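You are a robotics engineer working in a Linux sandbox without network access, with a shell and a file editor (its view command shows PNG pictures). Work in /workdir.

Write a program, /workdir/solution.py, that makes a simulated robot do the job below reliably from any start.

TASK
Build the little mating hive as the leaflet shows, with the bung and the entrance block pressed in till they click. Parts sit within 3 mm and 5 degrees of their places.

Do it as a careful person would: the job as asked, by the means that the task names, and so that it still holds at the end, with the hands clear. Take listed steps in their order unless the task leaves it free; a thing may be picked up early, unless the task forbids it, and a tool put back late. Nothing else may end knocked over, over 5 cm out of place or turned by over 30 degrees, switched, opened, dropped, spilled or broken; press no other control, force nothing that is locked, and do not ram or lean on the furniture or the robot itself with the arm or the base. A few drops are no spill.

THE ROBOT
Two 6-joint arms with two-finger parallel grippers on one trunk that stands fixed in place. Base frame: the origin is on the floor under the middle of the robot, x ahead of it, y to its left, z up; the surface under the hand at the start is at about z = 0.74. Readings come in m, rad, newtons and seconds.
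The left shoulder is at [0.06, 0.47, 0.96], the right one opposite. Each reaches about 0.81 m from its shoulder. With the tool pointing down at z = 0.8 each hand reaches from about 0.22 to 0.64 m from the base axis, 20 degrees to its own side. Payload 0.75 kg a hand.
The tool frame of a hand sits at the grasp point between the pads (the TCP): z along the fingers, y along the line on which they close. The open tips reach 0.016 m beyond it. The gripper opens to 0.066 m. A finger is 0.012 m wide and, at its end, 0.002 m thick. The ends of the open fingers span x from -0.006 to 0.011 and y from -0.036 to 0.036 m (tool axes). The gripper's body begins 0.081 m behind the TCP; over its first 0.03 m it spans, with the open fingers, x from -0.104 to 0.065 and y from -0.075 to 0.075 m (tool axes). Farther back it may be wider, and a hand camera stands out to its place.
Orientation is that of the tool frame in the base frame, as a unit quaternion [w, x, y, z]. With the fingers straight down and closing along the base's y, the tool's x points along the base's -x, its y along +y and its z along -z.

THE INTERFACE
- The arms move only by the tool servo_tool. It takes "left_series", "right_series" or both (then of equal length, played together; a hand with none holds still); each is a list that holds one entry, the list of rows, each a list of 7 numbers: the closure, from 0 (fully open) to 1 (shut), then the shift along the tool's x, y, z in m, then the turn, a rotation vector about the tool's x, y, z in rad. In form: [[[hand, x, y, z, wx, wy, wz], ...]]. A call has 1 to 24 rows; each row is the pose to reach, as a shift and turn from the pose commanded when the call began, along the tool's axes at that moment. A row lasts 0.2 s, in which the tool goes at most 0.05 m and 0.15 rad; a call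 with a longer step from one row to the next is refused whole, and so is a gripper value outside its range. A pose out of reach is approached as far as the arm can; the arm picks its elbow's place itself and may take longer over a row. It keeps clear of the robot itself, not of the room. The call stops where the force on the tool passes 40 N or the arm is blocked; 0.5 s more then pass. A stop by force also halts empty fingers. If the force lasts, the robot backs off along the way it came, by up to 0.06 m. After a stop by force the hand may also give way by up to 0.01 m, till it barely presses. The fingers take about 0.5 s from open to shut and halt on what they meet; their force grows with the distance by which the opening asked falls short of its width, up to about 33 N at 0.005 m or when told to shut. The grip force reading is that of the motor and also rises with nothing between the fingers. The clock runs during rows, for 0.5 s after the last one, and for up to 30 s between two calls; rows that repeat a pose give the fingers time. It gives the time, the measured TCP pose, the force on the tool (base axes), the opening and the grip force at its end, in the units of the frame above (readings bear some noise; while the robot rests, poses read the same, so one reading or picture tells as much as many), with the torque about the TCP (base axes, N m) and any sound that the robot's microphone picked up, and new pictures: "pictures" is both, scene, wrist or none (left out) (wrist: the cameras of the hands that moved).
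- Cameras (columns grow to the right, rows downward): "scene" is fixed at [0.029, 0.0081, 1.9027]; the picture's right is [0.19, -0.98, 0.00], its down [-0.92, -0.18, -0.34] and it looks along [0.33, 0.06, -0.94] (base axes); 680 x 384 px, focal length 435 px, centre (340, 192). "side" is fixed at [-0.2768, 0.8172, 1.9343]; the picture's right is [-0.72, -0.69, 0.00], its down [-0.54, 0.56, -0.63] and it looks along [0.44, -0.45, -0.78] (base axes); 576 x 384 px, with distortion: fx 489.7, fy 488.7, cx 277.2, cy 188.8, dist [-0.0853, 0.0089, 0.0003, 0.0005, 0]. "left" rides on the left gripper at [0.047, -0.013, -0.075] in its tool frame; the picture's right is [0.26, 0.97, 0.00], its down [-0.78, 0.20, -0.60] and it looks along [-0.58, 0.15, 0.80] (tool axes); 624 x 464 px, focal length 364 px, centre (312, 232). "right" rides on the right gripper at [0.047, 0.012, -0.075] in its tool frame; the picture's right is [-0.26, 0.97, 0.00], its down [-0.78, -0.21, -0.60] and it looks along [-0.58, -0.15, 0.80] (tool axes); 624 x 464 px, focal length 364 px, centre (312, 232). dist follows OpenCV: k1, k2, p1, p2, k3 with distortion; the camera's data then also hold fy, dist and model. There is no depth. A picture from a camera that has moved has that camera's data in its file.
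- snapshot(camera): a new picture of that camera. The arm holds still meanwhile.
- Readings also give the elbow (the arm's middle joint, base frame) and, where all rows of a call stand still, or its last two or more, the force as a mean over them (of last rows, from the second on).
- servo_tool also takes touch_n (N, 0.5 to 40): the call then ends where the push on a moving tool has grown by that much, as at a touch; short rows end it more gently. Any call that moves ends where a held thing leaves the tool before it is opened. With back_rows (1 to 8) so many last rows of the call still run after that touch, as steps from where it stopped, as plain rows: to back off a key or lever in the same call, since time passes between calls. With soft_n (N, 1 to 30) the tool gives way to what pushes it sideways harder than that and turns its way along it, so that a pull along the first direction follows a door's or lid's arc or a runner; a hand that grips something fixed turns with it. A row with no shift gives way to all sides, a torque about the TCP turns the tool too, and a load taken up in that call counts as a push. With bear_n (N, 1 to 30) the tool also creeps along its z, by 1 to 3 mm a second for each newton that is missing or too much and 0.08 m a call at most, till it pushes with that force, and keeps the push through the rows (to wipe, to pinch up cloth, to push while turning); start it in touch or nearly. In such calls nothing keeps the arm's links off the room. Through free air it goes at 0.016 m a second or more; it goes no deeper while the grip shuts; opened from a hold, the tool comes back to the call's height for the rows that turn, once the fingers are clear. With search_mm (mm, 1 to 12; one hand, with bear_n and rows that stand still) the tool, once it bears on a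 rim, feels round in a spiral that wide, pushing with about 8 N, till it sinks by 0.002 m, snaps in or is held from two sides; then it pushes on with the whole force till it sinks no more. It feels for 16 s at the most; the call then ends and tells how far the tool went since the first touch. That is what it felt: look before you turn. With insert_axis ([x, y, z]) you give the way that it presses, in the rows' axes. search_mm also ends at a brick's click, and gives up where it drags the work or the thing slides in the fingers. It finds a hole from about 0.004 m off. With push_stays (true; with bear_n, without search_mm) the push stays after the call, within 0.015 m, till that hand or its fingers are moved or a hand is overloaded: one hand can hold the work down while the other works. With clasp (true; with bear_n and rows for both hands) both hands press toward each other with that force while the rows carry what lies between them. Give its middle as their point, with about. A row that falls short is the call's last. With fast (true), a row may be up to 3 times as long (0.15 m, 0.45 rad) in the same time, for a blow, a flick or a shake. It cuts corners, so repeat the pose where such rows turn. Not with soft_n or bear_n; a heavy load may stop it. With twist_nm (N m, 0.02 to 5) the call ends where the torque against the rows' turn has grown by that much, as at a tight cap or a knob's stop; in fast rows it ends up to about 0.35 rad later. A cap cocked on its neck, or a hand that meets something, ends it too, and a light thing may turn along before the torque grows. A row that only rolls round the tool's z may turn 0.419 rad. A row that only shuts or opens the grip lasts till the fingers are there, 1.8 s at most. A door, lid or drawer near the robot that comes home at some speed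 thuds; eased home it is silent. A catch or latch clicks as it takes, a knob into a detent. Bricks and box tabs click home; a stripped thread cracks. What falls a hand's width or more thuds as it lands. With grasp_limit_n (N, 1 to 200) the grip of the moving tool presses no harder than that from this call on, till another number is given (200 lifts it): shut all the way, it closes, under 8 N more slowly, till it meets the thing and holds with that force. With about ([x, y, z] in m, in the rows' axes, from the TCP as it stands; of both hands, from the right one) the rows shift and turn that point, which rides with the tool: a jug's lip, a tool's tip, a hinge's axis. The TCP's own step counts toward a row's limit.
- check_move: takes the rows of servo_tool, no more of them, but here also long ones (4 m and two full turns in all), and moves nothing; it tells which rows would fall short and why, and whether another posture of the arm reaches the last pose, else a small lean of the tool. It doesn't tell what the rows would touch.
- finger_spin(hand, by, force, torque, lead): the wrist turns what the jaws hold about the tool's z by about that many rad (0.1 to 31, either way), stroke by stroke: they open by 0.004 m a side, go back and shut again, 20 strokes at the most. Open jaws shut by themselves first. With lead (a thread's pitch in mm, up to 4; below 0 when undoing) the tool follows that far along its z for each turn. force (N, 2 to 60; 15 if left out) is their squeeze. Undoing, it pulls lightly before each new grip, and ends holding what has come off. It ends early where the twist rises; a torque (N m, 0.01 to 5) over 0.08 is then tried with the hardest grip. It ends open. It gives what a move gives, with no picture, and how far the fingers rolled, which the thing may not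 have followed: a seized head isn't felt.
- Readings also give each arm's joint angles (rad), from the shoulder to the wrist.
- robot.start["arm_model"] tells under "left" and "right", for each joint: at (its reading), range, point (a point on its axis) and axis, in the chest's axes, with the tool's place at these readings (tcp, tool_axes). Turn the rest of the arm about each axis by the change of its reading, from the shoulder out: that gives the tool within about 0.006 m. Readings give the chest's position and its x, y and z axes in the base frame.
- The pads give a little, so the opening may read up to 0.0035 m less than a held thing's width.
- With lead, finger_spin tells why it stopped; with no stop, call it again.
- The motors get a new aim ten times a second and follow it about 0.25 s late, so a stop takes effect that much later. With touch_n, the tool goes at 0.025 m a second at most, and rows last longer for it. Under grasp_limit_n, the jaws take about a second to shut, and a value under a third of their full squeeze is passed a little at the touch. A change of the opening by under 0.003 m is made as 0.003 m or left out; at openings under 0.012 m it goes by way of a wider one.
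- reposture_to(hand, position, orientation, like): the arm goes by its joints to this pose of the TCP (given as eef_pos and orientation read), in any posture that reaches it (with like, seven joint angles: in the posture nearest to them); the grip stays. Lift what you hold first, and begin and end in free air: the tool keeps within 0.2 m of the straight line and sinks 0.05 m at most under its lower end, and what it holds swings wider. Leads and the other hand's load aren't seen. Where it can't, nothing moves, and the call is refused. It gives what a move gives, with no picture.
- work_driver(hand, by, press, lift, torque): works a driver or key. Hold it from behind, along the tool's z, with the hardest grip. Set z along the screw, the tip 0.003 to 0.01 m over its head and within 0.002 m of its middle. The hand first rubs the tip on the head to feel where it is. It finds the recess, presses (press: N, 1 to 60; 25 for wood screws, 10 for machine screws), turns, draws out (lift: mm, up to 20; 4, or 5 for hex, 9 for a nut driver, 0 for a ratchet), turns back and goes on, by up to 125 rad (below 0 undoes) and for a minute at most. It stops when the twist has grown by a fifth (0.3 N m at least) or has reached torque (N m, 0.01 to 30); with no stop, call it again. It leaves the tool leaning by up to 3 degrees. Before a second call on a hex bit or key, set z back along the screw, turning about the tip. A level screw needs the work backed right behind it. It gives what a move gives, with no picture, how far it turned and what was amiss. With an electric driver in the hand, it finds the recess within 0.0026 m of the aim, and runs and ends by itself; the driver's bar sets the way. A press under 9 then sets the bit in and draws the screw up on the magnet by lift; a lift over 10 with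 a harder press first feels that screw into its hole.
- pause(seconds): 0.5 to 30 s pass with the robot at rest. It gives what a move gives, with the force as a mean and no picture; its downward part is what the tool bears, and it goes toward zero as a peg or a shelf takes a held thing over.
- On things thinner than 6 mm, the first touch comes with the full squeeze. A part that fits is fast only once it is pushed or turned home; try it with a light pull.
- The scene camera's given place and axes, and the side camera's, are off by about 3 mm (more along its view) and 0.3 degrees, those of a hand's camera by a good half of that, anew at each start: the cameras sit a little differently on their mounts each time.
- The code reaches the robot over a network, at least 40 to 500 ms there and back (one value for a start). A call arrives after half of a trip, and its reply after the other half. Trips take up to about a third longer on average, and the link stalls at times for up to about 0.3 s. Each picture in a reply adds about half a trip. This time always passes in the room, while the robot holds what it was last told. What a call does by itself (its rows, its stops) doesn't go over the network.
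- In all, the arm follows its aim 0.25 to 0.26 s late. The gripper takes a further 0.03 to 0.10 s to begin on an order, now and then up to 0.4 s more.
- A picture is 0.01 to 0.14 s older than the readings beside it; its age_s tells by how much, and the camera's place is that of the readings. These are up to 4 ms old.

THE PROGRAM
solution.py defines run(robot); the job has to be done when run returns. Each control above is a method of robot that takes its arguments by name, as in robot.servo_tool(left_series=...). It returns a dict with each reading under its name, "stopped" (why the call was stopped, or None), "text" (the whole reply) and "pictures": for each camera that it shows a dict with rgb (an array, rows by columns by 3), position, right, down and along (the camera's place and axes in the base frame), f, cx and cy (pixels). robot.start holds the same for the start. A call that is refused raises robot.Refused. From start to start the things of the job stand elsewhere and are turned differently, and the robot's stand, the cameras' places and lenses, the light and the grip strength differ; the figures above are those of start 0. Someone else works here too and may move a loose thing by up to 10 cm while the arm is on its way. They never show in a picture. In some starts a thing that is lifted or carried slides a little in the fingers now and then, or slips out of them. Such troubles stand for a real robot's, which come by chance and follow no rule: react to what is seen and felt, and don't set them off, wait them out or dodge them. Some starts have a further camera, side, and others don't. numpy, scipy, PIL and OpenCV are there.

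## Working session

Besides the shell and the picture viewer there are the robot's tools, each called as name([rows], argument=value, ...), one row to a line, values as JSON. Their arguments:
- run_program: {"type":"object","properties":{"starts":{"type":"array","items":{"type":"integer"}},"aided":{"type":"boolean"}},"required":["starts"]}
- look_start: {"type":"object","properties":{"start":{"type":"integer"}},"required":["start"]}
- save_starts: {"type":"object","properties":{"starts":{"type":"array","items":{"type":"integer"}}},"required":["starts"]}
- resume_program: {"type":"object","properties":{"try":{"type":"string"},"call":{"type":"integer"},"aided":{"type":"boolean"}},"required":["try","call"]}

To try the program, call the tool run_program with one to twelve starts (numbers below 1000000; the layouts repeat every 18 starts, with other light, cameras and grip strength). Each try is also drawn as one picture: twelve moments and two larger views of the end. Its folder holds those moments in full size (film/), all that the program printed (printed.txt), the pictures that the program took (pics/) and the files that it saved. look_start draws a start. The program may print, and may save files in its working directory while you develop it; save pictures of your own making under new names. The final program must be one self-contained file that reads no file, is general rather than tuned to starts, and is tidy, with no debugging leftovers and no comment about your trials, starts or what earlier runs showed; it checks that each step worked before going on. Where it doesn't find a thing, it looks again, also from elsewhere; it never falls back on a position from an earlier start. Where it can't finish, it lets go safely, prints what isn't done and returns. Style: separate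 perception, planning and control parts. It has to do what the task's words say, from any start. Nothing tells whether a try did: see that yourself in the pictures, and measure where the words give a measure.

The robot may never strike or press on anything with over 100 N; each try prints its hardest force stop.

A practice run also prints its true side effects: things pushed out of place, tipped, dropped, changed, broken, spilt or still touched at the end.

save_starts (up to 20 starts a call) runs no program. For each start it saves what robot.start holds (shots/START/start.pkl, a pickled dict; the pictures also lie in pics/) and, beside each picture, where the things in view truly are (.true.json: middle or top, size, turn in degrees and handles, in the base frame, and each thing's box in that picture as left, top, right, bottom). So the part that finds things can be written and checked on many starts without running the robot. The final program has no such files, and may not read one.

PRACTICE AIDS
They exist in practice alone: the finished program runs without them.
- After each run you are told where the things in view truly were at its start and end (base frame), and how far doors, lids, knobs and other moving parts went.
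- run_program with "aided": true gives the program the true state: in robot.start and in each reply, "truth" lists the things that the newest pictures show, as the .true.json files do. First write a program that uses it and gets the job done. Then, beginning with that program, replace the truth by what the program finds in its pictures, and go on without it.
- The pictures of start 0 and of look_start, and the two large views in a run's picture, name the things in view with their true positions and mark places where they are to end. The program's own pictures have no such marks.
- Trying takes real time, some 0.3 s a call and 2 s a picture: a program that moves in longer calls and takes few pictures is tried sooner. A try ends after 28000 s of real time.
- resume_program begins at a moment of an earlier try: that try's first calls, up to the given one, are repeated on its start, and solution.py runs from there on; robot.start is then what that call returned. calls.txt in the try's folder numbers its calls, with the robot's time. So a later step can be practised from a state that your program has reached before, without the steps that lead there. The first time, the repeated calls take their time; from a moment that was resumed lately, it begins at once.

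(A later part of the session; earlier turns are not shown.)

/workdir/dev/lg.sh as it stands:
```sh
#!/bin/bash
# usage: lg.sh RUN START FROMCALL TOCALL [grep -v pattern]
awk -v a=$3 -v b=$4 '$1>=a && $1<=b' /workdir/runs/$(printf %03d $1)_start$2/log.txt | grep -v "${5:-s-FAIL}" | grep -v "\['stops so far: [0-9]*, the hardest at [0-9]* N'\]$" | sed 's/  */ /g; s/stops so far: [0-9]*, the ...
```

```bash
cd /workdir; cat dev/src/64_fitting.py dev/src/66_job.py
```

```text
class Fitting:
    """Lowers the part that the left hand holds into its place, while the right hand's camera watches."""

    SIDEWAYS = np.array([0, 0, 0, 0.7, -0.7, 0, 1.3, -1.3]) / 1000

    def __init__(self, job, thing):
        self.world, self.rig, self.lookout, self.handling = job.world, job.rig, job.lookout, job.handling
        self.arm, self.helper, self.floor = job.left, job.right, job.floor
        self.thing, self.gates = thing, GATES[thing.kind]
        places = places_of(thing)
        tools = self.world.pose(self.floor) @ places @ self.world.relative(self.arm.hand, thing)
        self.seat = places[effort(self.arm.kin, tools, self.gates[0] + 0.02).argmin()]
        self.foot, self.aside = shift(z=thing.shape.bounds[2, 0]), np.eye(4)

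    @property
    def place(self):
        """Where on the floor the part is to go."""
        return self.seat

    def tool(self, rise=0.0, out=0.0):
        """The tool's pose that has the part this far above its place, and in front of it."""
        return (self.world.pose(self.floor) @ shift(0, -out, rise) @ self.place @ self.aside
                @ self.world.relative(self.arm.hand, self.thing))

    def offset(self):
        """The part's foot against its place: shifts and turns in the part's axes."""
        return to_vector(inverse(self.place @ self.foot) @ self.world.relative(self.thing, self.floor) @ self.foot)

    def drops(self):
        """How much lower than in its middle the part's foot is at its +x end and at its +y side."""
        return self.offset()[[4, 3]] * [1, -1] * self.thing.shape.bounds[:2, 1]

    def height(self):
        """How far the highest corner of the part's foot is above its place."""
        return self.offset()[2] + np.abs(self.drops()).sum()

    def hover(self):
        """The tool's pose from which the fitting begins."""
        return self.tool(self.gates[0] + 0.03)

    def approach(self, tool):
        """Brings the left hand to a pose over the hive, and posts the right hand's camera clear of its way down."""
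        self.handling.make_way(self.helper, self.arm, self.arm.solve(tool))
        self.arm.travel(self.arm.solve(tool))
        floor, room = self.world.pose(self.floor), Room(self.world, self.helper.hand, opening=FULL_OPENING)
        room.add_arm(self.arm.hand, self.arm.solve(shift(z=-self.gates[0] - 0.03) @ tool), FULL_OPENING)
        room.add(self.thing, floor @ self.place)
        outline = self.thing.shape.corners * [1.15, 1.15, 0] + np.tile([[0, 0, -0.02], [0, 0, 0.025]], (4, 1))
        points = apply(floor @ shift(z=self.gates[0]) @ self.place @ self.foot, outline)
        face = (floor @ self.place)[:3, 1] if self.thing.kind.endswith('wall') else None
        self.lookout.view(self.helper, points, 0.24, 0.7, room, self.thing.watched_from, face)
        self.thing.watched_from.append(self.helper.q)

    def look(self, cameras=HANDS):
        """Finds the hive and the held part afresh."""
        pictures = [self.rig.picture(name) for name in cameras]
        before = self.world.pose(self.floor)
        if not self.lookout.confirm(self.floor, pictures):
            raise Trouble('the hive is not seen')
        if np.linalg.norm((self.world.pose(self.floor) - before)[:3, 3]) > 0.03:
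            raise Trouble('the hive has moved')
        self.handling.check_held(self.thing, pictures)

    def touched(self):
        """Allows for what a touch may have done to the part in the fingers and to the hive."""
        self.handling.loosen(self.thing, 0.7)
        self.world.doubt(self.floor, NUDGED)

    def bring_over(self):
        """Takes the part to where the fitting begins, and checks how it is held."""
        self.approach(self.hover())
        self.handling.loosen(self.thing, 0.5)
        self.look()
        if not is_well_held(self.world, self.thing):
            raise Trouble(f'the {self.thing.name} has shifted in the fingers')

    def line_up(self, rise):
        """Brings the part to a height over its place; if it is seen to stay higher, lifts it and comes again."""
        for _ in range(3):
            self.arm.straight(self.tool(rise), 0.008)
            self.look()
            if self.height() < rise + 0.008:
                return
            self.arm.lift([0, 0, 0.015], step=0.008)
        raise Trouble(f'the {self.thing.name} catches on something')

    def offer(self, gate, depth):
        """Lines the part up over a rim and lowers it gently."""
        arm = self.arm
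        self.line_up(gate + 0.008)
        point = self.world.relative(self.thing, arm.hand) @ self.foot
        for rise in (0.006, 0.0045, 0.003):
            arm.settle(self.tool(gate + rise), 0.0004, point, 2)
        self.lower(gate - depth)

    def lower(self, rise):
        self.arm.straight(self.tool(rise), 0.003, free=False)
        self.touched()
        self.look()

    def is_past(self, gate, misses):
        """Whether the part is seen to be past a rim and to go on down, or to be home if the rim is a low one."""
        if gate > 0.03:
            if self.height() > gate - 0.002 or np.linalg.norm(self.offset()[3:5]) > 0.027:
                return False
            self.lower(gate - 0.02)
            return self.height() < gate - 0.012
        accepted = 1.6 if gate else min(0.45 + 0.07 * misses, 0.85)
        return self.height() < 0.0035 and misfit(self.thing, self.world.relative(self.thing, self.floor)) < accepted

    def pass_gate(self, gate):
        """Offers the part to a rim. If it keeps missing, aims toward its lower end and swings the other aside."""
        half, downhill, self.aside = self.thing.shape.bounds[:2, 1], np.zeros(2), np.eye(4)
        for misses, sideways in enumerate(self.SIDEWAYS):
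            if misses > 1 and gate:
                low = np.sign(self.drops()) * (np.abs(self.drops()) > 0.001)
                downhill = 0.6 * downhill + 0.0007 * low
                across = np.eye(2)[half.argmin()] * sideways / (2 if low.any() else 1)
                self.aside = shift(*downhill + across) @ turn(2, np.linalg.det([across, low]) / half.max())
            self.offer(gate, 0.008 if gate > 0.03 else gate + 0.003)
            if self.is_past(gate, misses):
                return
        raise Trouble(f'the {self.thing.name} does not go in')

    def turn_back(self):
        """Has the grooves hold a wall that has swung in the fingers, while the hand turns back about the pads."""
        world, hand, thing = self.world, self.arm.hand, self.thing
        self.arm.straight(self.tool(0.07), 0.008, free=False)
        held = world.relative(thing, hand)
        swings = np.array([to_vector(held @ tool)[3:] for tool in GRIPS[thing.kind].tools])
        swing = swings[(crowding_costs(thing.name) + np.linalg.norm(swings, axis=1) ** 2).argmin(), 1]
        held = PAD @ turn(1, -swing) @ inverse(PAD) @ held
        world.put(thing, hand, held, GRIPPED, inverse(held) @ PAD)
        self.arm.straight(self.tool(0.06), 0.004, free=False)

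    def insert(self):
        """Takes the part past each rim and down to its place."""
        for gate in self.gates:
            self.pass_gate(gate)
        if self.gates[-1] > 0.03:
            if is_cramped(self.world, self.thing):
                self.turn_back()
            self.arm.straight(self.tool(-0.004), 0.008, free=False)
            if self.offset()[2] > 0.004:
                raise Trouble(f'the {self.thing.name} sticks on its way down')

    def release(self):
        """Lets go, and sees where the part and its loose neighbours have come to rest."""
        world, loose = self.world, self.world['feeder']
        self.handling.let_go(self.arm, self.thing, self.floor, self.place, SEATED, 0.007)
        world.doubt(self.floor, 3 * NUDGED)
        if loose.parent is self.floor and self.thing.kind in ('feeder', 'excluder'):
            world.doubt(loose, 3 * NUDGED)
        if not self.lookout.confirm(self.thing, [self.rig.picture(name) for name in HANDS]):
            self.lookout.locate(self.thing, self.arm)
        if self.thing.kind == 'end wall':
            self.lookout.check_roll(self.thing, self.place, self.arm)

    def fit(self):
        self.bring_over()
        self.insert()
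        self.release()


class PressFitting(Fitting):
    """A push fit: the part is started in its hole and then pressed till it clicks.

    WAY is the push's direction on the floor; FACE is where shut fingertips can push on the part.
    """

    WAY = FACE = None

    def backing(self, force):
        """The aims of the arms that take up the push."""
        return {}

    def hears_click(self):
        return 'snap' in self.rig.heard or 'click' in self.rig.heard

    def press(self, goal, point):
        """Has a point on the tool push ever harder, with the tool kept straight."""
        arm, axes, trim = self.arm, self.world.pose(self.floor)[:3, :3], np.zeros(6)
        with contextlib.suppress(Stopped):
            for force in range(3, 34, 3):
                if self.hears_click() or force > 15 and np.linalg.norm(arm.hand.force) > 37:
                    break
                trimmed = goal @ point @ from_vector(trim) @ inverse(point)
                push = axes @ (force * np.array(self.WAY) - [0, 0, 3])
                self.rig.play({arm: [arm.pushing(trimmed, push, point)] * 3, **self.backing(force)})
                trim[3:] += 0.8 * arm.error(goal)[3:] @ (goal @ point)[:3, :3]
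        with contextlib.suppress(Stopped):
            self.rig.relax([arm, *self.backing(0)])
        self.thing.clicked = self.hears_click()
        self.world.doubt(self.floor, 2 * NUDGED)

    def insert(self):
        """Starts the part in its hole and presses, a second time if there is no click."""
        for _ in range(2):
            self.start_in()
            self.press(self.tool(), self.world.relative(self.thing, self.arm.hand) @ self.thing.shape.middle)
            if self.thing.clicked:
                return
            self.handling.loosen(self.thing, 2)
            self.look()

    def push_home(self):
        """Presses with the shut fingertips on a part that sticks in its hole."""
        world, arm, thing = self.world, self.arm, self.thing
        grip = GRIPS[thing.kind].tools[fitting_costs(arm.kin, thing, world.pose(self.floor)).argmin()]
        tools = places_of(thing) @ self.FACE @ pose(grip[:3, :3]) @ inverse(TIP)
        chosen = tools[effort(arm.kin, world.pose(self.floor) @ tools, 0.03).argmin()]

        def tool(out):
            ahead = (world.relative(thing, self.floor) - PLACES[thing.name])[:3, 3]
            return world.pose(self.floor) @ shift(*ahead - out * np.round(self.WAY)) @ chosen

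        arm.prepare(0)
        self.approach(tool(0.03))
        if not self.lookout.confirm(thing, [self.rig.picture('left')]):
            raise Trouble(f'the {thing.name} is not seen')
        arm.straight(tool(0.008), 0.008)
        arm.settle(tool(0.004), 0.001, TIP, 2)
        arm.straight(tool(0), 0.004, free=False)
        self.press(tool(0), TIP)
        arm.straight(tool(0.02), 0.008, free=False)
        world.put(thing, self.floor, self.place if thing.clicked else world.relative(thing, self.floor), 2 * SEATED)

    def stand_down(self):
        """Lets go of the part if it is in its hole, where it must not be lifted."""
        thing = self.thing
        if thing.parent is self.arm.hand and (thing.clicked or self.has_entered()):
            at = self.place if thing.clicked else self.world.relative(thing, self.floor)
            self.handling.let_go(self.arm, thing, self.floor, at, SEATED, 0.007)
            self.world.doubt(self.floor, 4 * NUDGED)

    def fit(self):
        """Presses the part home: in the fingers, or with their tips if it has been let go in its hole."""
        self.rig.heard = ''
        try:
            if self.thing.parent is self.arm.hand:
                self.bring_over()
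                self.insert()
            else:
                self.push_home()
        finally:
            self.stand_down()
        self.lookout.locate(self.floor, self.arm)


class BungFitting(PressFitting):
    """Presses the bung down into the crown board's hole."""

    WAY, FACE = (0, 0, -1), mm(z=22)

    def look(self, cameras=HANDS):
        self.world.doubt(self.world['crown'], 0.5 * NUDGED)
        super().look(cameras)

    @property
    def place(self):
        return self.world.relative(self.world['crown'], self.floor) @ inverse(PLACES['crown']) @ self.seat

    def has_entered(self):
        x, y, z = self.offset()[:3]
        return np.hypot(x, y) < 0.005 and z + max(np.hypot(x, y) - 0.001, 0) < self.gates[0] - 0.0005

    def start_in(self):
        for _ in range(5):
            if self.has_entered():
                return
            self.offer(self.gates[0], self.gates[0] + 0.003)
        if np.linalg.norm(self.offset()[:2]) > 0.002:
            raise Trouble('the bung does not go in')


class BlockFitting(PressFitting):
    """Slides the block into the entrance, while the right hand's fingertips back the hive."""

    WAY, FACE = (0, 1, -0.1), mm(0, -19.5, 9)
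    STAND_OFF = mm(0, 20, 35)
    brace = None

    @property
    def place(self):
        return shift(x=self.world.relative(self.world['front wall'], self.floor)[0, 3]) @ self.seat

    def set_brace(self):
        """Sets the right hand's shut fingertips against the back wall."""
        world, arm = self.world, self.helper
        floor, room = world.pose(self.floor), Room(world, arm.hand, self.lookout.group(self.floor), 0, other_arm=False)
        gaps = np.min([room.tool_clearance(floor @ off @ BRACES) for off in (np.eye(4), mm(y=10), self.STAND_OFF)], 0)
        costs = effort(arm.kin, floor @ BRACES) + BRACE_COSTS + 2 * tightness(gaps, 0.003, 0.025)
        if not np.isfinite(costs.min()):
            raise Trouble('the right hand cannot back the hive')

        def brace(out):
            return world.pose(self.floor) @ mm(y=out) @ BRACES[costs.argmin()]

        arm.prepare(0)
        arm.travel(arm.solve(floor @ self.STAND_OFF @ BRACES[costs.argmin()]))
        if not self.lookout.confirm(self.floor, [self.rig.picture('right')]):
            raise Trouble('the hive is not seen')
        self.brace = BRACES[costs.argmin()]
        arm.straight(brace(10), 0.01)
        arm.settle(brace(6), 0.001, TIP, 2)
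        arm.straight(brace(0), 0.004, free=False)

    def backing(self, force):
        floor = self.world.pose(self.floor)
        return {self.helper: [self.helper.pushing(floor @ self.brace, -min(0.75 * force, 18) * floor[:3, 1], TIP)] * 3}

    def look(self, cameras=('left',)):
        super().look(cameras)

    def hover(self):
        return self.tool(0.025, 0.035)

    def approach(self, tool):
        self.lookout.clear_for(self.arm)
        self.arm.travel(self.arm.solve(tool))
        self.set_brace()

    def has_entered(self):
        x, y, z = self.offset()[:3]
        return -0.0075 < y < 0.005 and abs(x) < 0.004 and abs(z) < 0.006

    def slide_in(self, sideways):
        """Sets the block down on the sill and slides it along that into the entrance."""
        arm = self.arm
        self.draw_out()
        self.aside = shift(sideways)
        arm.straight(self.tool(0.006, 0.015), 0.008)
        self.look()
        for rise, out in ((0.004, 0.012), (0.003, 0.0105)):
            arm.settle(self.tool(rise, out), 0.0004, self.world.relative(self.thing, arm.hand), 2)
        for rise, out in ((-0.003, 0.0095), (-0.002, -0.001)):
            arm.straight(self.tool(rise, out), 0.003, free=False)
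        self.touched()
        self.look()

    def start_in(self):
        for sideways in self.SIDEWAYS[1:]:
            if not self.has_entered():
                self.slide_in(sideways)
        if not self.has_entered():
            raise Trouble('the block does not go in')
        self.aside = shift(*self.offset()[:3] * [1, 0, 1])

    def draw_out(self):
        if np.linalg.norm(self.offset()[:3]) < 0.012:
            self.arm.straight(self.tool(0.001, 0.014), 0.004, free=False)

    def stand_down(self):
        if self.brace is not None:
            self.helper.lift(self.world.pose(self.floor)[:3, :3] @ self.STAND_OFF[:3, 3], step=0.01)
        super().stand_down()
        if self.thing.parent is self.arm.hand:
            self.draw_out()
class Job:
    """Goes through the leaflet. Each step starts from what is known, so it can be taken up again."""

    PASSED_ON = ('excluder', 'frame', 'roof')
    TRIES = 8

    def __init__(self, robot):
        self.world = World()
        self.rig = Rig(robot, self.world)
        self.left, self.right = self.rig.arms.values()
        self.lookout = Lookout(self.rig)
        self.handling = Handling(self.rig, self.lookout)
        self.floor = self.world['floor']
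        self.plan, self.station_cost = Floorplan(self.world), 0.0

    def is_done(self, thing):
        if thing.kind in ('block', 'bung'):
            return thing.clicked and thing.parent is self.floor
        return thing.parent is self.floor and misfit(thing, self.world.relative(thing, self.floor)) < 1

    def to_do(self):
        return [self.world[name] for name in PLACES if not self.is_done(self.world[name])]

    def held(self):
        return [thing for hand in self.world.hands.values() for thing in self.world.riders(hand)]

    def park_part(self, thing, way):
        """Sets a part down out of the floor's way. If that can't be done, the floor has to go round it."""
        world, arm = self.world, self.rig.arms[lifting_hand(self.world, thing).name]
        self.lookout.locate(thing, arm)
        try:
            if np.isfinite(picking_costs(world, arm.hand, thing)[0]).any():
                number, tool, at = plan_parking(world, arm.hand, thing, way)
                self.handling.pick(arm, thing, number, tool)
                self.handling.set_down(arm, thing, at)
            else:
                self.rescue(thing)
                self.put_back(way)
        except HemmedIn:
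            self.plan.hemmed_in.add(thing)

    def put_back(self, way=None):
        """Sets down whatever the hands hold."""
        world = self.world
        for thing in self.held():
            for _ in range(2):
                if not lets_stand(thing, world.relative(thing.parent, thing)):
                    self.handling.pass_on(thing)
            at = plan_setting_down(world, thing, world.pose(self.floor)[None] if way is None else way)
            self.handling.set_down(self.rig.arms[thing.parent.name], thing, at)

    def rescue(self, thing):
        """Takes up a part that none of the usual grips gets at, with whichever hand can."""
        try:
            arm = self.rig.arms[plan_rescue(self.world, thing, self.world.hands.values())[0].name]
        except HemmedIn:
            if self.world.is_toppled(thing):
                self.world.forget(thing)
            raise
        self.lookout.locate(thing, arm)
        self.handling.scoop_up(arm, thing, *plan_rescue(self.world, thing, [arm.hand])[1:])

    def drag(self, way):
        """Draws the floor some way over the table, by one of its posts."""
        world, arm, floor = self.world, self.left, self.floor
        self.lookout.clear_for(arm)
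        tool, poses = plan_stroke(world, way)
        self.plan.hemmed_in.clear()
        self.handling.reach_down(arm, floor, tool)
        self.handling.shut_on(arm, floor, GRIPS['floor'].width)
        start, held = world.pose(floor), world.relative(floor, arm.hand)
        corners = np.r_[start[None], poses] @ inverse(held)
        with contextlib.suppress(Stopped):
            arm.follow(arm.solve(np.concatenate([line(a, b) for a, b in zip(corners, corners[1:])])), 0.008, False, 3)
        at = arm.pose @ held
        at = on_table(*at[:2, 3], yaw_of(at))
        self.handling.let_go(arm, floor, None, at, LYING, FULL_OPENING)
        self.lookout.view_thing(arm, floor)
        post = shift(*(tool @ PAD)[:2, 3])
        lag = np.sign(wrap(yaw_of(start) - yaw_of(at))) * np.radians([4, 12, -4, 20, 28, -12])
        guesses = at @ post @ turn(2, lag) @ inverse(post)
        if not world.search(self.lookout.group(floor), [self.rig.picture('left')], None, guesses, LYING, post):
            self.lookout.locate(floor, arm)

    def bring_floor(self):
        """Clears the way and draws the floor to its station."""
        world = self.world
        self.put_back()
        for name in self.plan.MOVABLE:
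            if world[name].local is None:
                self.lookout.find_fallen(world[name])
            if world[name].parent is None and world.is_toppled(world[name]):
                self.rescue(world[name])
                self.put_back()
        for _ in range(16):
            self.lookout.glance()
            way, gain = self.plan.plan()
            arrived = gain < 0.45
            if arrived:
                way = world.pose(self.floor)[None]
            in_way = [thing for thing in self.plan.movable() if is_in_way(world, thing, way, 0 if arrived else 0.014)
                      or not arrived and is_awkward(world, thing, way[-1])]
            if in_way:
                self.park_part(in_way[0], way)
            elif arrived:
                break
            else:
                self.drag(way)
        self.station_cost = self.plan.work_cost(world.pose(self.floor))

    def take(self, thing):
        """Picks a part up: with the left hand if it can take it as its place asks, or else with the right."""
        world, station = self.world, self.world.pose(self.floor)
        if world.is_toppled(thing):
            return self.rescue(thing)
        for _ in range(3):
            if thing in self.plan.movable() and is_awkward(world, thing, station):
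                self.park_part(thing, station[None])
        onward = {self.left: fitting_costs(self.left.kin, thing, station)}
        if thing.kind in self.PASSED_ON:
            onward[self.right] = passing_costs(world, thing) + 0.3 * GRIPS[thing.kind].costs
        arm = min(onward, key=lambda arm: (picking_costs(world, arm.hand, thing)[0] + onward[arm]).min())
        self.lookout.locate(thing, arm)
        costs, tools = picking_costs(world, arm.hand, thing)
        for number, in cheapest(costs + onward[arm], 1):
            return self.handling.pick(arm, thing, number, tools[number])
        self.rescue(thing)

    def fetch(self, thing):
        """Gets a part into the left hand, held as its place asks."""
        for _ in range(7):
            if is_well_held(self.world, thing):
                return
            if not isinstance(thing.parent, Hand):
                self.take(thing)
            elif thing.name in self.plan.MOVABLE and lets_stand(thing, self.world.relative(thing.parent, thing)):
                self.put_back()
            else:
                self.handling.pass_on(thing)
        raise Trouble(f'the left hand gets no good hold of the {thing.name}')

    def build(self, thing):
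        """Gets a part from wherever it is into its place."""
        world = self.world
        if thing.local is None:
            self.lookout.find_fallen(thing)
        if self.is_done(thing):
            return
        method = {'block': BlockFitting, 'bung': BungFitting}.get(thing.kind, Fitting)
        sticks = thing.parent is self.floor and method is not Fitting and method(self, thing).has_entered()
        if not (isinstance(thing.parent, Hand) or sticks):
            self.lookout.glance()
            is_open = world['crown'].parent is not self.floor
            if is_open and self.plan.work_cost(world.pose(self.floor)) > self.station_cost + 2:
                self.bring_floor()
        if not sticks:
            self.fetch(thing)
        method(self, thing).fit()
        if not self.is_done(thing):
            raise Trouble(f'the {thing.name} is not in its place')

    def recover(self, thoroughly):
        """Gets the hands clear after trouble and, if asked, looks over the whole table again."""
        arms = sorted(self.rig.arms.values(), key=lambda arm: len(self.world.riders(arm.hand)))
        for count, arm in enumerate(2 * arms):
            if count < len(arms):
                with contextlib.suppress(Trouble):
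                    self.handling.get_clear(arm)
            if not self.world.riders(arm.hand):
                with contextlib.suppress(Trouble):
                    arm.withdraw(READY)
        if thoroughly and self.floor.local is not None and not any(thing.was_missed for thing in self.held()):
            with contextlib.suppress(Trouble):
                self.lookout.park()
                self.lookout.glance()
                self.lookout.calibrate(0.15)

    def attempt(self, step, *arguments):
        """Does a step, clearing up and trying again after trouble."""
        for count in range(self.TRIES):
            try:
                return step(*arguments)
            except Trouble as trouble:
                print(f'{trouble}.')
                self.recover(thoroughly=count % 2 == 1)
        raise Trouble('it has been tried often enough')

    def work(self):
        """Brings the floor to its station, then always fits the first part that is not in its place."""
        self.attempt(self.lookout.first_survey)
        self.attempt(self.bring_floor)
        for _ in range(len(LEAFLET) + 3):
            if self.to_do():
                self.attempt(self.build, self.to_do()[0])

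    def finish(self):
        """Leaves the hands empty and clear, and tells how the job stands."""
        for step in (self.put_back, self.lookout.park):
            with contextlib.suppress(Trouble):
                step()
        left_over = ', '.join(thing.name for thing in self.to_do())
        print(f'Not done: {left_over}.' if left_over else 'The hive is built.')


def run(robot):
    job = Job(robot)
    try:
        job.work()
    except Trouble as trouble:
        print(f'Stopping: {trouble}.')
    job.finish()
```

```bash
cd /workdir; grep -n "snap\|pop" runs/054_start91/log.txt | cut -c1-200; grep -n "snap\|pop" runs/054_start86/log.txt | cut -c1-200;  dev/lg.sh 54 91 330 362 | cut -c1-200 | head -70
```

```text
247:349 681s   !! ['heard: snap']
248:350 682s   !! ['heard: pop']
249:350 682s   press 0.5 [ -3 -10] | 0.8 [-7 -1] | 1.1 [-11   7] | 1.2 [-13  15] | 1.4 [-16  18] | 1.3 [-20  21] | 2.1 [-21  19]snap | 1.5 [3 0]pop
724:943 1742s    !! ['heard: snap']
725:944 1743s    press 0.4 [-7  0] | 0.5 [-11   0] | 0.5 [-12  -1] | 1.0 [-16   0] | 1.2 [-14  -1] | 1.9 [-19  -2] | 3.1 [-25   0] | 3.2 [-26  -1] | 3.8 [-28  -1] | 4.6 [-30  -2]snap | 4.5 [ 3 -1]
299:357 676s   !! ['heard: snap']
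300:358 678s   press 0.3 [-7  1] | 1.6 [-6  5]snap | 1.3 [-2  1]
853:909 1592s   !! ['heard: snap']
854:910 1593s   press 1.8 [-13  -1] | 1.9 [-13  -2] | 2.1 [-12  -2] | 3.3 [-14  -2] | 3.7 [-18  -1] | 4.7 [-20  -2]snap | 4.7 [ 4 -2]
332 fit floor [332] 0.92 chi 16/6 fl0.93x57 fr0.89x45 
332 fit block [332] 1.00 chi 0/4 bl1.00x26 
332 offset [-1.7 -7.7 -3. -0.9 -4.6 16.4]
335 fit floor [335] 0.89 chi 6/6 fl0.94x76 fr0.80x65 
335 fit block [335] 1.00 chi 0/5 bl1.00x40 
335 offset [ -1.9 -14.7 6.3 13.3 3.7 4.1]
342 fit floor [342] 0.91 chi 4/5 fl0.87x36 fr1.00x39 
342 fit block [342] 1.00 chi 1/3 bl1.00x24 
342 offset [-0.1 -0.8 -3.9 0.8 -5.9 -0.7]
349 !! ['heard: snap']
350 !! ['heard: pop']
350 press 0.5 [ -3 -10] | 0.8 [-7 -1] | 1.1 [-11 7] | 1.2 [-13 15] | 1.4 [-16 18] | 1.3 [-20 21] | 2.1 [-21 19]snap | 1.5 [3 0]pop
354 sight floor left
358 fit floor [358] 0.90 chi 63/21 fl0.91x272 ba0.91x131 le1.00x20 ri0.99x20 fr0.83x74 bl0.84x23 
358 DONE block [-0.1 -0.3 -0. ] misfit 0.14 hive 372 183 -174
358 CHECKPOINT feeder
358 build feeder
359 glance floor 0.47 ~7/-2, holder 0.68 ~7/-0, feeder 0.69 ~7/-3, roof 0.82 ~0/-0
359 sight feeder left
361 fit feeder [361] 0.98 chi 8/6 fe0.98x83 
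361 pick left feeder
```

```bash
cd /workdir; grep -l "pop" runs/*/log.txt; grep -h "heard" runs/*/log.txt | sed 's/.*heard: //' | cut -c1-40 | sort | uniq -c; grep -H "press .*pop" runs/*/log.txt | cut -c1-260
```

```text
runs/027_start49/log.txt
runs/029_start37/log.txt
runs/029_start39/log.txt
runs/030_start46/log.txt
runs/030_start50/log.txt
runs/051_start77/log.txt
runs/054_start91/log.txt
      7 pop']
      1 snap', 'stops so far: 1, the hardest at 
    161 snap']
      3 snap'] ['heard']
      1 thud', 'stopped in row 15 (right hand): 
runs/027_start49/log.txt:436 730s   press 2.2 [-3  1] | 2.2 [-6  2] | 2.5 [-9  5] | 2.6 [-13   9] | 2.9 [-15  18] | 3.2 [-15  11]snap | 1.9 [0 3]pop
runs/029_start37/log.txt:291 602s   press 0.1 [-6  1] | 0.2 [-11   6] | 1.1 [-11   7] | 1.0 [-16   9] | 1.2 [-18  15] | 1.7 [-22  18]snap | 1.4 [-1  1]pop
runs/029_start39/log.txt:394 589s   press 5.0 [-5 13] | 5.3 [-7  2] | 5.5 [-11  15] | 5.7 [-16  10] | 5.8 [-18  24] | 6.3 [-18   9]snap | 4.6 [ 2 17]pop
runs/030_start46/log.txt:403 591s   press -1.0 [-4 -5] | -0.6 [-6  2] | -0.5 [-15   4] | -0.5 [-16   8] | 0.1 [-17  11] | 0.3 [-25   9] | 0.4 [-24  19] | 0.8 [-24  18]snap | 0.3 [ 6 -7]pop
runs/030_start50/log.txt:308 622s   press 1.3 [-5 -4] | 1.5 [-10   9] | 1.7 [-15   9] | 1.7 [-15  13] | 1.9 [-22  17] | 2.3 [-23  18]snap | 2.0 [ 0 -6]pop
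runs/051_start77/log.txt:308 548s   press 5.3 [-9 -1] | 6.0 [-13   5] | 7.0 [-15   7] | 6.8 [-18  12] | 6.9 [-23  17] | 8.3 [-23  15]snap | 7.5 [0 2]pop
runs/054_start91/log.txt:350 682s   press 0.5 [ -3 -10] | 0.8 [-7 -1] | 1.1 [-11   7] | 1.2 [-13  15] | 1.4 [-16  18] | 1.3 [-20  21] | 2.1 [-21  19]snap | 1.5 [3 0]pop
```

```bash
cd /workdir; cat dev/src/50_control.py; cat dev/hooks.py | head -150; ls runs/054_start91 | head -30; tail -20 runs/054_start91/printed.txt
```

```text
# ============================================================ control

class Stopped(Trouble):
    """The robot ended a move early."""


class Arm:
    """Drives one arm along joint paths and makes up for the play in its joints.

    A joint comes to rest short of its aim by `sag + bias + play * direction`;
    bias and play are learnt from the readings after each free move.
    """

    PLAY = np.array([0.002, 0.02, 0.009, 0.004, 0.004, 0.004])
    STIFFNESS = np.array([155, 260, 230, 80, 80, 20])

    def __init__(self, rig, hand):
        self.rig, self.world, self.hand, self.kin = rig, rig.world, hand, hand.kin
        self.closure = 0.0
        self.start_afresh()

    def start_afresh(self):
        """Takes the arm to be aimed at where it is. After a stop that is only roughly so."""
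        self.aim, self.side, self.aim_known = self.hand.q + self.sag(self.hand.q), np.zeros(6), False
        self.lag = np.c_[np.zeros(6), self.PLAY]
        self.lag_doubt = np.array([np.diag([0.008, 0.25 * play]) ** 2 for play in self.PLAY])

    def sag(self, q):
        """How far the joints give under the arm's own weight."""
        at_wrist, at_tool = self.kin.jacobian(q, self.kin.frames(q)[4][:3, 3]), self.kin.jacobian(q)
        sag = (2.2 * at_wrist[2] + 2.8 * at_tool[2]) / self.STIFFNESS
        sag[1] -= 0.003 + 0.015 * np.sin(q[1] + 0.196)
        return sag

    def offset(self, q):
        """How far from a posture the aim lies that holds the arm there, in the middle of its play."""
        return self.sag(q) + self.lag[:, 0]

    @property
    def is_pressing(self):
        return self.hand.force[2] > 18

    @property
    def q(self):
        return self.world.joints(self.hand)

    @property
    def pose(self):
        return self.world.pose(self.hand)

    def solve(self, poses):
        q = self.kin.inverse(poses)
        if np.isnan(q).any():
            raise Trouble(f'out of the {self.hand.name} arm\'s reach')
        return q

    def aims(self, postures, step):
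        """The joint aims, one for each row, that take the arm through true postures."""
        corners = np.vstack([self.q, postures])
        tools = self.kin.forward(corners)
        moves = [difference(b, a) for a, b in zip(tools[:-1], tools[1:])]
        rows = np.maximum([max(np.linalg.norm(m[:3]) / step, np.linalg.norm(m[3:]) / 0.12) for m in moves],
                          np.abs(np.diff(corners, axis=0) * [0.5, 0.5, 0.4, 0.4, 0.25, 0.2]).max(1) / step)
        marks = np.r_[0, np.cumsum(rows)]
        times = np.linspace(0, marks[-1], int(marks[-1]) + 2)
        path = np.stack([np.interp(times, marks, joint) for joint in corners.T], 1)
        aims, turned = [], path[0]
        for q in path[1:]:
            moving = np.abs(q - turned) > 0.0006
            self.side = np.where(moving, np.sign(q - turned), self.side)
            turned = np.where(moving, q, turned)
            aims.append(q - self.world.correction(self.hand) + self.offset(q) + self.lag[:, 1] * self.side)
        return aims

    def learn(self, before):
        """Updates bias and play from where the joints have come to rest."""
        moved, short = self.hand.q - before, self.aim - self.hand.q - self.sag(self.hand.q)
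        for j, (lag, doubt) in enumerate(zip(self.lag, self.lag_doubt)):
            doubt[0, 0] += 0.0008 ** 2 + 0.006 ** 2 * min(np.abs(moved).max(), 1)
            sense = np.array([1, self.side[j]])
            gain = doubt @ sense / (sense @ doubt @ sense + 0.0015 ** 2)
            lag += gain * (short[j] - sense @ lag)
            doubt -= np.outer(gain, sense @ doubt)
            lag[1] = np.clip(lag[1], 0.3 * self.PLAY[j], 1.8 * self.PLAY[j])

    def follow(self, postures, step=0.03, free=True, rest=0):
        before = self.hand.q
        aims = self.aims(postures, step)
        self.rig.play({self: aims + aims[-1:] * rest})
        if free and not self.is_pressing:
            self.learn(before)

    def straight(self, goal, step=0.015, free=True):
        self.follow(self.solve(line(self.pose, goal)), step, free)

    def travel(self, goal):
        """Goes to a posture by a clear way."""
        if not self.aim_known and strain(self.q) < 3:
            self.start_afresh()
            self.aim_known = self.rig.aim_outright(self)
        opening = max(self.hand.opening, FULL_OPENING * (1 - self.closure))
        self.follow(Room(self.world, self.hand, opening=opening).route(self.q, goal, self.world.random), rest=2)

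    def withdraw(self, posture):
        """Goes to a posture of rest, unless it is there."""
        if np.abs(self.q - posture).max() > 0.2:
            self.travel(posture)

    def error(self, goal, point=np.eye(4)):
        """How far a frame that rides with the tool is from where the tool's goal puts it."""
        return difference(goal @ point, self.pose @ point)

    def settle(self, goal, within=0.001, point=np.eye(4), tries=5):
        """Corrects the pose till the readings agree with the goal."""
        for _ in range(tries):
            error = self.error(goal, point)
            off = max(np.linalg.norm(error * [1, 1, 0.5, 0, 0, 0]), 0.08 * np.linalg.norm(error[3:]))
            if off < within or self.is_pressing:
                return
            self.follow(self.solve(goal[None]), 0.01)

    def lift(self, way, least=0.0, step=0.015):
        """Moves straight by a vector, or as far along it as the arm goes with ease."""
        q = self.kin.inverse(line(self.pose, shift(*way) @ self.pose, 0.005))
        count = np.argmin(np.r_[strain(q) < max(strain(self.q), 1) + 1.5, False])
        if count < len(q) * least / np.linalg.norm(way):
            raise Trouble(f'the {self.hand.name} hand cannot draw back')
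        if count:
            self.follow(q[:count], step)

    def pushing(self, goal, force, point):
        """The aim that has a point on the tool push with a force while the tool is held at its goal."""
        q = self.solve(goal)
        give = force @ self.kin.jacobian(q, (goal @ point)[:3, 3])[:3] / self.STIFFNESS
        play = self.lag[:, 1]
        return q - self.world.correction(self.hand) + self.offset(q) + give + 0.5 * np.clip(give, -play, play)

    def prepare(self, opening):
        """Sets the fingers' opening for the next move."""
        self.closure = float(np.clip(1 - opening / FULL_OPENING, 0, 1))

    def grip(self, opening, **options):
        self.prepare(opening)
        self.rig.play({self: [self.aim] * 2}, **options)


class Rig:
    """The robot: sends rows, keeps the world's readings up to date, takes pictures."""

    def __init__(self, robot, world):
        self.robot, self.world, self.heard = robot, world, ''
        self.read(robot.start)
        self.arms = {name: Arm(self, hand) for name, hand in world.hands.items()}
        for name in HANDS:
            self.picture(name, robot.start['pictures'].get(name))

    def read(self, reply):
        """Joint angles are read coarsely, so the finer reading of the TCP refines them."""
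        weights = np.repeat([1 / 0.0001, 1 / 0.0006], 3)
        for name, hand in self.world.hands.items():
            q = np.delete(reply[name + '_joint angles'], 2)
            axes = Rotation.from_quat(np.roll(reply[name + '_orientation'], -1)).as_matrix()
            gap = difference(pose(axes, reply[name + '_eef_pos']), hand.kin.forward(q))
            system = np.r_[hand.kin.jacobian(q) * weights[:, None], np.eye(6) / 0.0005]
            hand.q = q + np.linalg.lstsq(system, np.r_[gap * weights, np.zeros(6)], rcond=None)[0]
            hand.opening, hand.force = reply[name + '_width'], reply[name + '_ft_force']
        self.heard += str(reply.get('heard', ''))

    def play(self, aims, **options):
        """Sends joint aims for one or both arms as rows of tool poses."""
        length = max(map(len, aims.values()))
        joints = np.stack([[arm.aim] + rows + rows[-1:] * (length - len(rows)) for arm, rows in aims.items()], 1)
        path = []
        for a, b in zip(joints[:-1], joints[1:]):
            moves = np.array([difference(arm.kin.forward(v), arm.kin.forward(u)) for arm, u, v in zip(aims, a, b)])
            parts = (np.linalg.norm(moves.reshape(-1, 2, 3), axis=2) / [0.045, 0.13]).max()
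            path += list(np.linspace(a, b, int(parts) + 2)[1:])
        for rows in np.array_split(path, len(path) // 23 + 1):
            series = {}
            for k, arm in enumerate(aims):
                steps = inverse(arm.kin.forward(arm.aim)) @ arm.kin.forward(rows[:, k])
                series[arm.hand.name + '_series'] = [[[arm.closure] + to_vector(s).tolist() for s in steps]]
            try:
                reply = self.robot.servo_tool(**series, **options)
            except self.robot.Refused as refusal:
                raise Trouble(f'the robot has refused a move: {refusal}') from refusal
            self.read(reply)
            halted = False
            for k, arm in enumerate(aims):
                arm.aim = rows[-1, k]
                if reply['stopped'] or f'{arm.hand.name} hand out of reach' in reply['text']:
                    arm.start_afresh()
                    halted = True
            if halted:
                raise Stopped(reply['stopped'] or 'a move has fallen short')

    def aim_outright(self, arm):
        """Sends an arm's aim as a pose, not as a step from the last one. Tells whether the robot has taken it."""
        tool = arm.kin.forward(arm.aim)
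        try:
            reply = self.robot.reposture_to(
                hand=arm.hand.name, position=tool[:3, 3].tolist(), like=np.insert(arm.aim, 2, 0).tolist(),
                orientation=np.roll(Rotation.from_matrix(tool[:3, :3]).as_quat(), 1).tolist())
        except self.robot.Refused:
            return False
        self.read(reply)
        return not reply['stopped']

    def relax(self, arms):
        """Takes the push off some arms: aims them at where they are."""
        for arm in arms:
            arm.side = np.zeros(6)
        self.play({arm: [arm.hand.q + arm.offset(arm.hand.q)] for arm in arms})

    def picture(self, camera, data=None):
        if data is None:
            data = self.robot.snapshot(camera=camera)['pictures'][camera]
        hand = self.world.hands.get(camera)
        picture = Picture(data, hand)
        if hand:
            if hand.camera is None:
                hand.camera, hand.lens = inverse(hand.kin.forward(hand.q)) @ picture.given, Lens(data)
            self.world.age(hand)
        return picture


# ---------------------------------------------------------------- dev hooks
import sys, types, pickle, io, base64, traceback, time, zlib
np.set_printoptions(suppress=True, linewidth=200, precision=1)
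_m = types.ModuleType('sol'); sys.modules['sol'] = _m
for _k, _v in list(globals().items()):
    if isinstance(_v, type) and _v.__module__ == World.__module__ and _k != 'World': _v.__module__ = 'sol'; setattr(_m, _k, _v)
World.__module__ = 'sol'; _m.World = World
D = types.SimpleNamespace(n=0, t=0, log=open('log.txt', 'w'), rec=[], job=None, depth=0, report='', quiet=False)
def log(*a): print('%d %.0fs' % (D.n, D.t), ' ' * D.depth, *a, file=D.log, flush=True)
class Spy:
    def __init__(s, robot): s.r = robot; s.start = robot.start; s.Refused = robot.Refused
    def __getattr__(s, name):
        def call(**k):
            D.n += 1
            r = getattr(s.r, name)(**k); D.t = r.get('time', D.t)
            if name != 'snapshot':
                rec = {a: b for a, b in r.items() if a not in ('pictures', 'truth', 'text')}; rec['n'] = D.n; rec['opts'] = {a: b for a, b in k.items() if 'series' not in a}
                rec['moved'] = [h for h in HANDS if h + '_series' in k]; D.rec.append(rec)
                extra = [l for l in r['text'].split('\n') if not l.startswith(('time', 'left_', 'right_', 'chest', 'truth'))]
                extra = [l for l in extra if l.strip() and 'joints allow' not in l and 'stops so far' not in l]
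                if r['stopped'] or extra: log('!!', extra, *[(h, r[h + '_eef_pos'], r[h + '_ft_force'], r[h + '_width']) for h in rec['moved'] if r['stopped']])
            return r
        return call
_play = Rig.play
def play(s, aims, **o):
    try: _play(s, aims, **o)
    finally:
        for h, a in s.arms.items(): D.rec[-1][h + '_aim'] = a.aim.copy(); D.rec[-1][h + '_q'] = a.hand.q.copy(); D.rec[-1][h + '_side'] = a.side.copy(); D.rec[-1][h + '_lag'] = a.lag.copy()
Rig.play = play
def overlay(w, pic, things):
    im = np.clip(pic.rgb * 1.2, 0, 255).astype('u1'); C = w.camera(pic)
    for t in things:
        m, h, o = w.outline(t, pic, w.x)
        for a, b in zip(pic.project(C, m - h * .6)[0], pic.project(C, m + h * .6)[0]): cv2.line(im, tuple((a * 16).astype(int)), tuple((b * 16).astype(int)), (0, 255, 255), 1, cv2.LINE_AA, 4)
    return im[..., ::-1]
_picture = Rig.picture
def picture(s, camera, data=None):
    p = _picture(s, camera, data); p.n = D.n; return p
Rig.picture = picture
_conv = World._convinces
def conv(w, things, m, needed):
    hits, weight, number, step = m.hits, m.trace.weight, m.trace.number, m.step
    D.report = f'{hits @ weight / weight.sum():.2f} chi {step @ step:.0f}/{len(step)} ' + ' '.join(f'{things[k].name[:2]}{m.share(number == k, 0):.2f}x{(number == k).sum()}' for k in np.unique(number) if (number == k).sum() > 15 or k == 0)
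    if len(m.trace.pictures) > 1: D.report += ' |' + ''.join(f' {m.share(m.trace.shot == k, 0):.2f}x{(m.trace.shot == k).sum()}' for k in range(2))
    return _conv(w, things, m, needed)
World._convinces = conv
_fit = World.fit
def fit(w, things, pictures, *a, **k):
    D.report = 'unseen'; m = _fit(w, things, pictures, *a, **k)
    if D.report == 'told': return m
    log(('s-' if D.quiet else '') + ('fit' if m else 'FAIL'), things[0].name, [p.n for p in pictures], D.report, '=%.0f' % m if D.quiet else '')
    D.report = 'told'
    for p in pictures:
        if not D.quiet and (m or getattr(p, 'drawn', 0) == 0):
            p.drawn = 1; cv2.imwrite('o%04d.jpg' % p.n, overlay(w, p, w.known()), [1, 85])
            if not m and p is pictures[0]: open('w%04d.pkl' % p.n, 'wb').write(dumps(w))
    return m
World.fit = fit
_search = World.search
def search(w, things, pictures, *a, **k):
    D.quiet = True
    try: m = _search(w, things, pictures, *a, **k)
    finally: D.quiet = False
    for p in pictures:
        if m: cv2.imwrite('o%04d.jpg' % p.n, overlay(w, p, w.known()), [1, 85])
    return m
World.search = search
_trials = World.trial
def trials(w, *a, **k):
    q = getattr(D, 'quiet', False); D.quiet = True
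    try: r = _trials(w, *a, **k)
    finally: D.quiet = q
    if not q: log('TRIAL %.1f' % r[0])
    return r
World.trial = trials
def where(T): return '%.0f %.0f %.0f' % (*T[:2, 3] * 1e3, np.degrees(yaw_of(T))) if T is not None else None
_detect = Lookout.detect
def detect(s, survey, thing, around=None, *a, **k):
    r = _detect(s, survey, thing, around, *a, **k); d = around is not None and r[1] is not None and np.linalg.norm((r[1] - around)[:2, 3]) * 1e3
    D.dets = getattr(D, 'dets', []) + ['%s %.2f %s' % (thing.name, r[0], '~%.0f/%.0f' % (d, np.degrees(wrap(yaw_of(r[1]) - yaw_of(around)))) if d and d < 15 else '@' + str(where(r[1])))]
    if not getattr(D, 'batch', 0): log('det', *D.dets); D.dets = []
    return r
Lookout.detect = detect
_glance = Lookout.glance
def glance(s):
    D.batch = 1; old = {t: s.world.pose(t) for t in s.world.lying()}
    try: _glance(s)
    finally: D.batch = 0; log('glance', ', '.join(getattr(D, 'dets', []))); D.dets = []
    for t, T in old.items():
        if not np.allclose(T, s.world.pose(t)): log('!! MOVED', t.name, where(T), '->', where(s.world.pose(t)))
Lookout.glance = glance
def traced(cls, *names):
    for name in names:
        def wrap_(f, name=name):
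            def g(s, *a, **k):
                log(name, *[getattr(x, 'name', None) or x.hand.name for x in a if isinstance(x, (Thing, Arm))], *[x for x in a if isinstance(x, (str, float))]); D.depth += 1
                try: return f(s, *a, **k)
                except Trouble as e:
                    if not getattr(e, 'told', 0): e.told = 1; log('TROUBLE in', name, e)
                    raise
                finally: D.depth -= 1
            return g
        setattr(cls, name, wrap_(getattr(cls, name)))
traced(Handling, 'pick', 'set_down', 'pass_on', 'scoop_up'); traced(Job, 'rescue', 'park_part', 'drag', 'build', 'recover', 'bring_floor'); traced(Lookout, 'check_roll', 'sight', 'hunt', 'find_fallen', 'find_tumbled', 'calibrate')
_close = Handling.take_hold
def take_hold(s, arm, thing, grip, *a, **k):
    e = to_vector(inverse(grip @ PAD) @ s.world.relative(arm.hand, thing) @ PAD) * 1e3
    try: _close(s, arm, thing, grip, *a, **k)
    finally: log('close err', e, 'lean %.0f' % np.degrees(np.arccos(-grip[2, 2])), 'pad', (grip @ PAD)[:3, 3] * 1e3, 'q', (arm.q * 100).round().astype(int), 'width %.1f' % (arm.hand.opening * 1e3))
Handling.take_hold = take_hold
_held = Handling.check_held
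def check_held(s, thing, pictures):
    a = s.world.relative(thing, thing.parent); _held(s, thing, pictures); b = s.world.relative(thing, thing.parent)
    v = to_vector(inverse(PAD) @ b @ inverse(a) @ PAD) * 1e3
    if max(np.linalg.norm(v[:3]), np.linalg.norm(v[3:]) / 20) > 1: log('held moved', v, 'w %.1f' % (thing.parent.opening * 1e3))
Handling.check_held = check_held
_look = Fitting.look
def look(s, *a, **k):
    r = _look(s, *a, **k); log('offset', s.offset() * 1e3); return r
Fitting.look = look
class Pk(pickle.Pickler):
    def persistent_id(s, o):
        if isinstance(o, Spy): return 'robot'
        if isinstance(o, Floorplan): return 'plan'
        if isinstance(o, Shape): return next(k for k, v in SHAPES.items() if v is o)
def dumps(o): b = io.BytesIO(); Pk(b).dump(o); return zlib.compress(b.getvalue())
def loads(b, robot=None):
    u = pickle.Unpickler(io.BytesIO(zlib.decompress(b))); u.persistent_load = lambda k: robot if k == 'robot' else None if k == 'plan' else SHAPES[k]; return u.load()
def checkpoint(tag):
    open('ck%04d.pkl' % D.n, 'wb').write(dumps((D.n, D.job, tag))); log('CHECKPOINT', tag)
    pickle.dump(D.rec, open('rec.pkl', 'wb'))
_build = Job.build
def build(s, thing):
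    checkpoint(thing.name); _build(s, thing)
    w = s.world; log('DONE', thing.name, to_vector(inverse(PLACES[thing.name]) @ w.relative(thing, s.floor))[:3] * 1e3, 'misfit %.2f' % misfit(thing, w.relative(thing, s.floor)), 'hive', where(w.pose(s.floor)),
        *(['feeder', w.relative(w['feeder'], s.floor)[:3, 3] * 1e3] if thing.name in ('excluder', 'frame 4') else []))
Job.build = build
_bring = Job.bring_floor
def bring(s): checkpoint('floor'); _bring(s); log('STATION', where(s.world.pose(s.floor)), '%.1f' % s.station_cost)
Job.bring_floor = bring
_recover = Job.recover
def recover(s, thoroughly): checkpoint('recover'); _recover(s, thoroughly)
Job.recover = recover
_press = PressFitting.press
def press(s, *a):
    n = len(D.rec); _press(s, *a); R = s.world.pose(s.floor)[:3, :3]
    log('press', ' | '.join('%s %s%s' % ((np.array(c['left_eef_pos']) - D.rec[n - 1]['left_eef_pos']) @ R @ s.WAY * 1e3 // .1 / 10, np.round([c['left_ft_force'] @ R @ s.WAY, c['right_ft_force'] @ R @ s.WAY]).astype(int), c.get('heard') or '') for c in D.rec[n:]))
PressFitting.press = press
traced(Fitting, 'offer', 'release', 'turn_back'); traced(PressFitting, 'push_home'); traced(BlockFitting, 'set_brace', 'start_in')
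def gdesc(thing, n):
calls.txt
ck0022.pkl
ck0102.pkl
ck0162.pkl
ck0215.pkl
ck0258.pkl
ck0297.pkl
ck0358.pkl
ck0446.pkl
ck0513.pkl
ck0593.pkl
ck0657.pkl
ck0717.pkl
ck0779.pkl
ck0840.pkl
ck0922.pkl
ck0925.pkl
ck0949.pkl
ck1010.pkl
film
film.png
log.txt
o0010.jpg
o0012.jpg
o0017.jpg
o0019.jpg
o0022.jpg
o0025.jpg
o0027.jpg
o0036.jpg
the bung is not in its place.
The hive is built.
```

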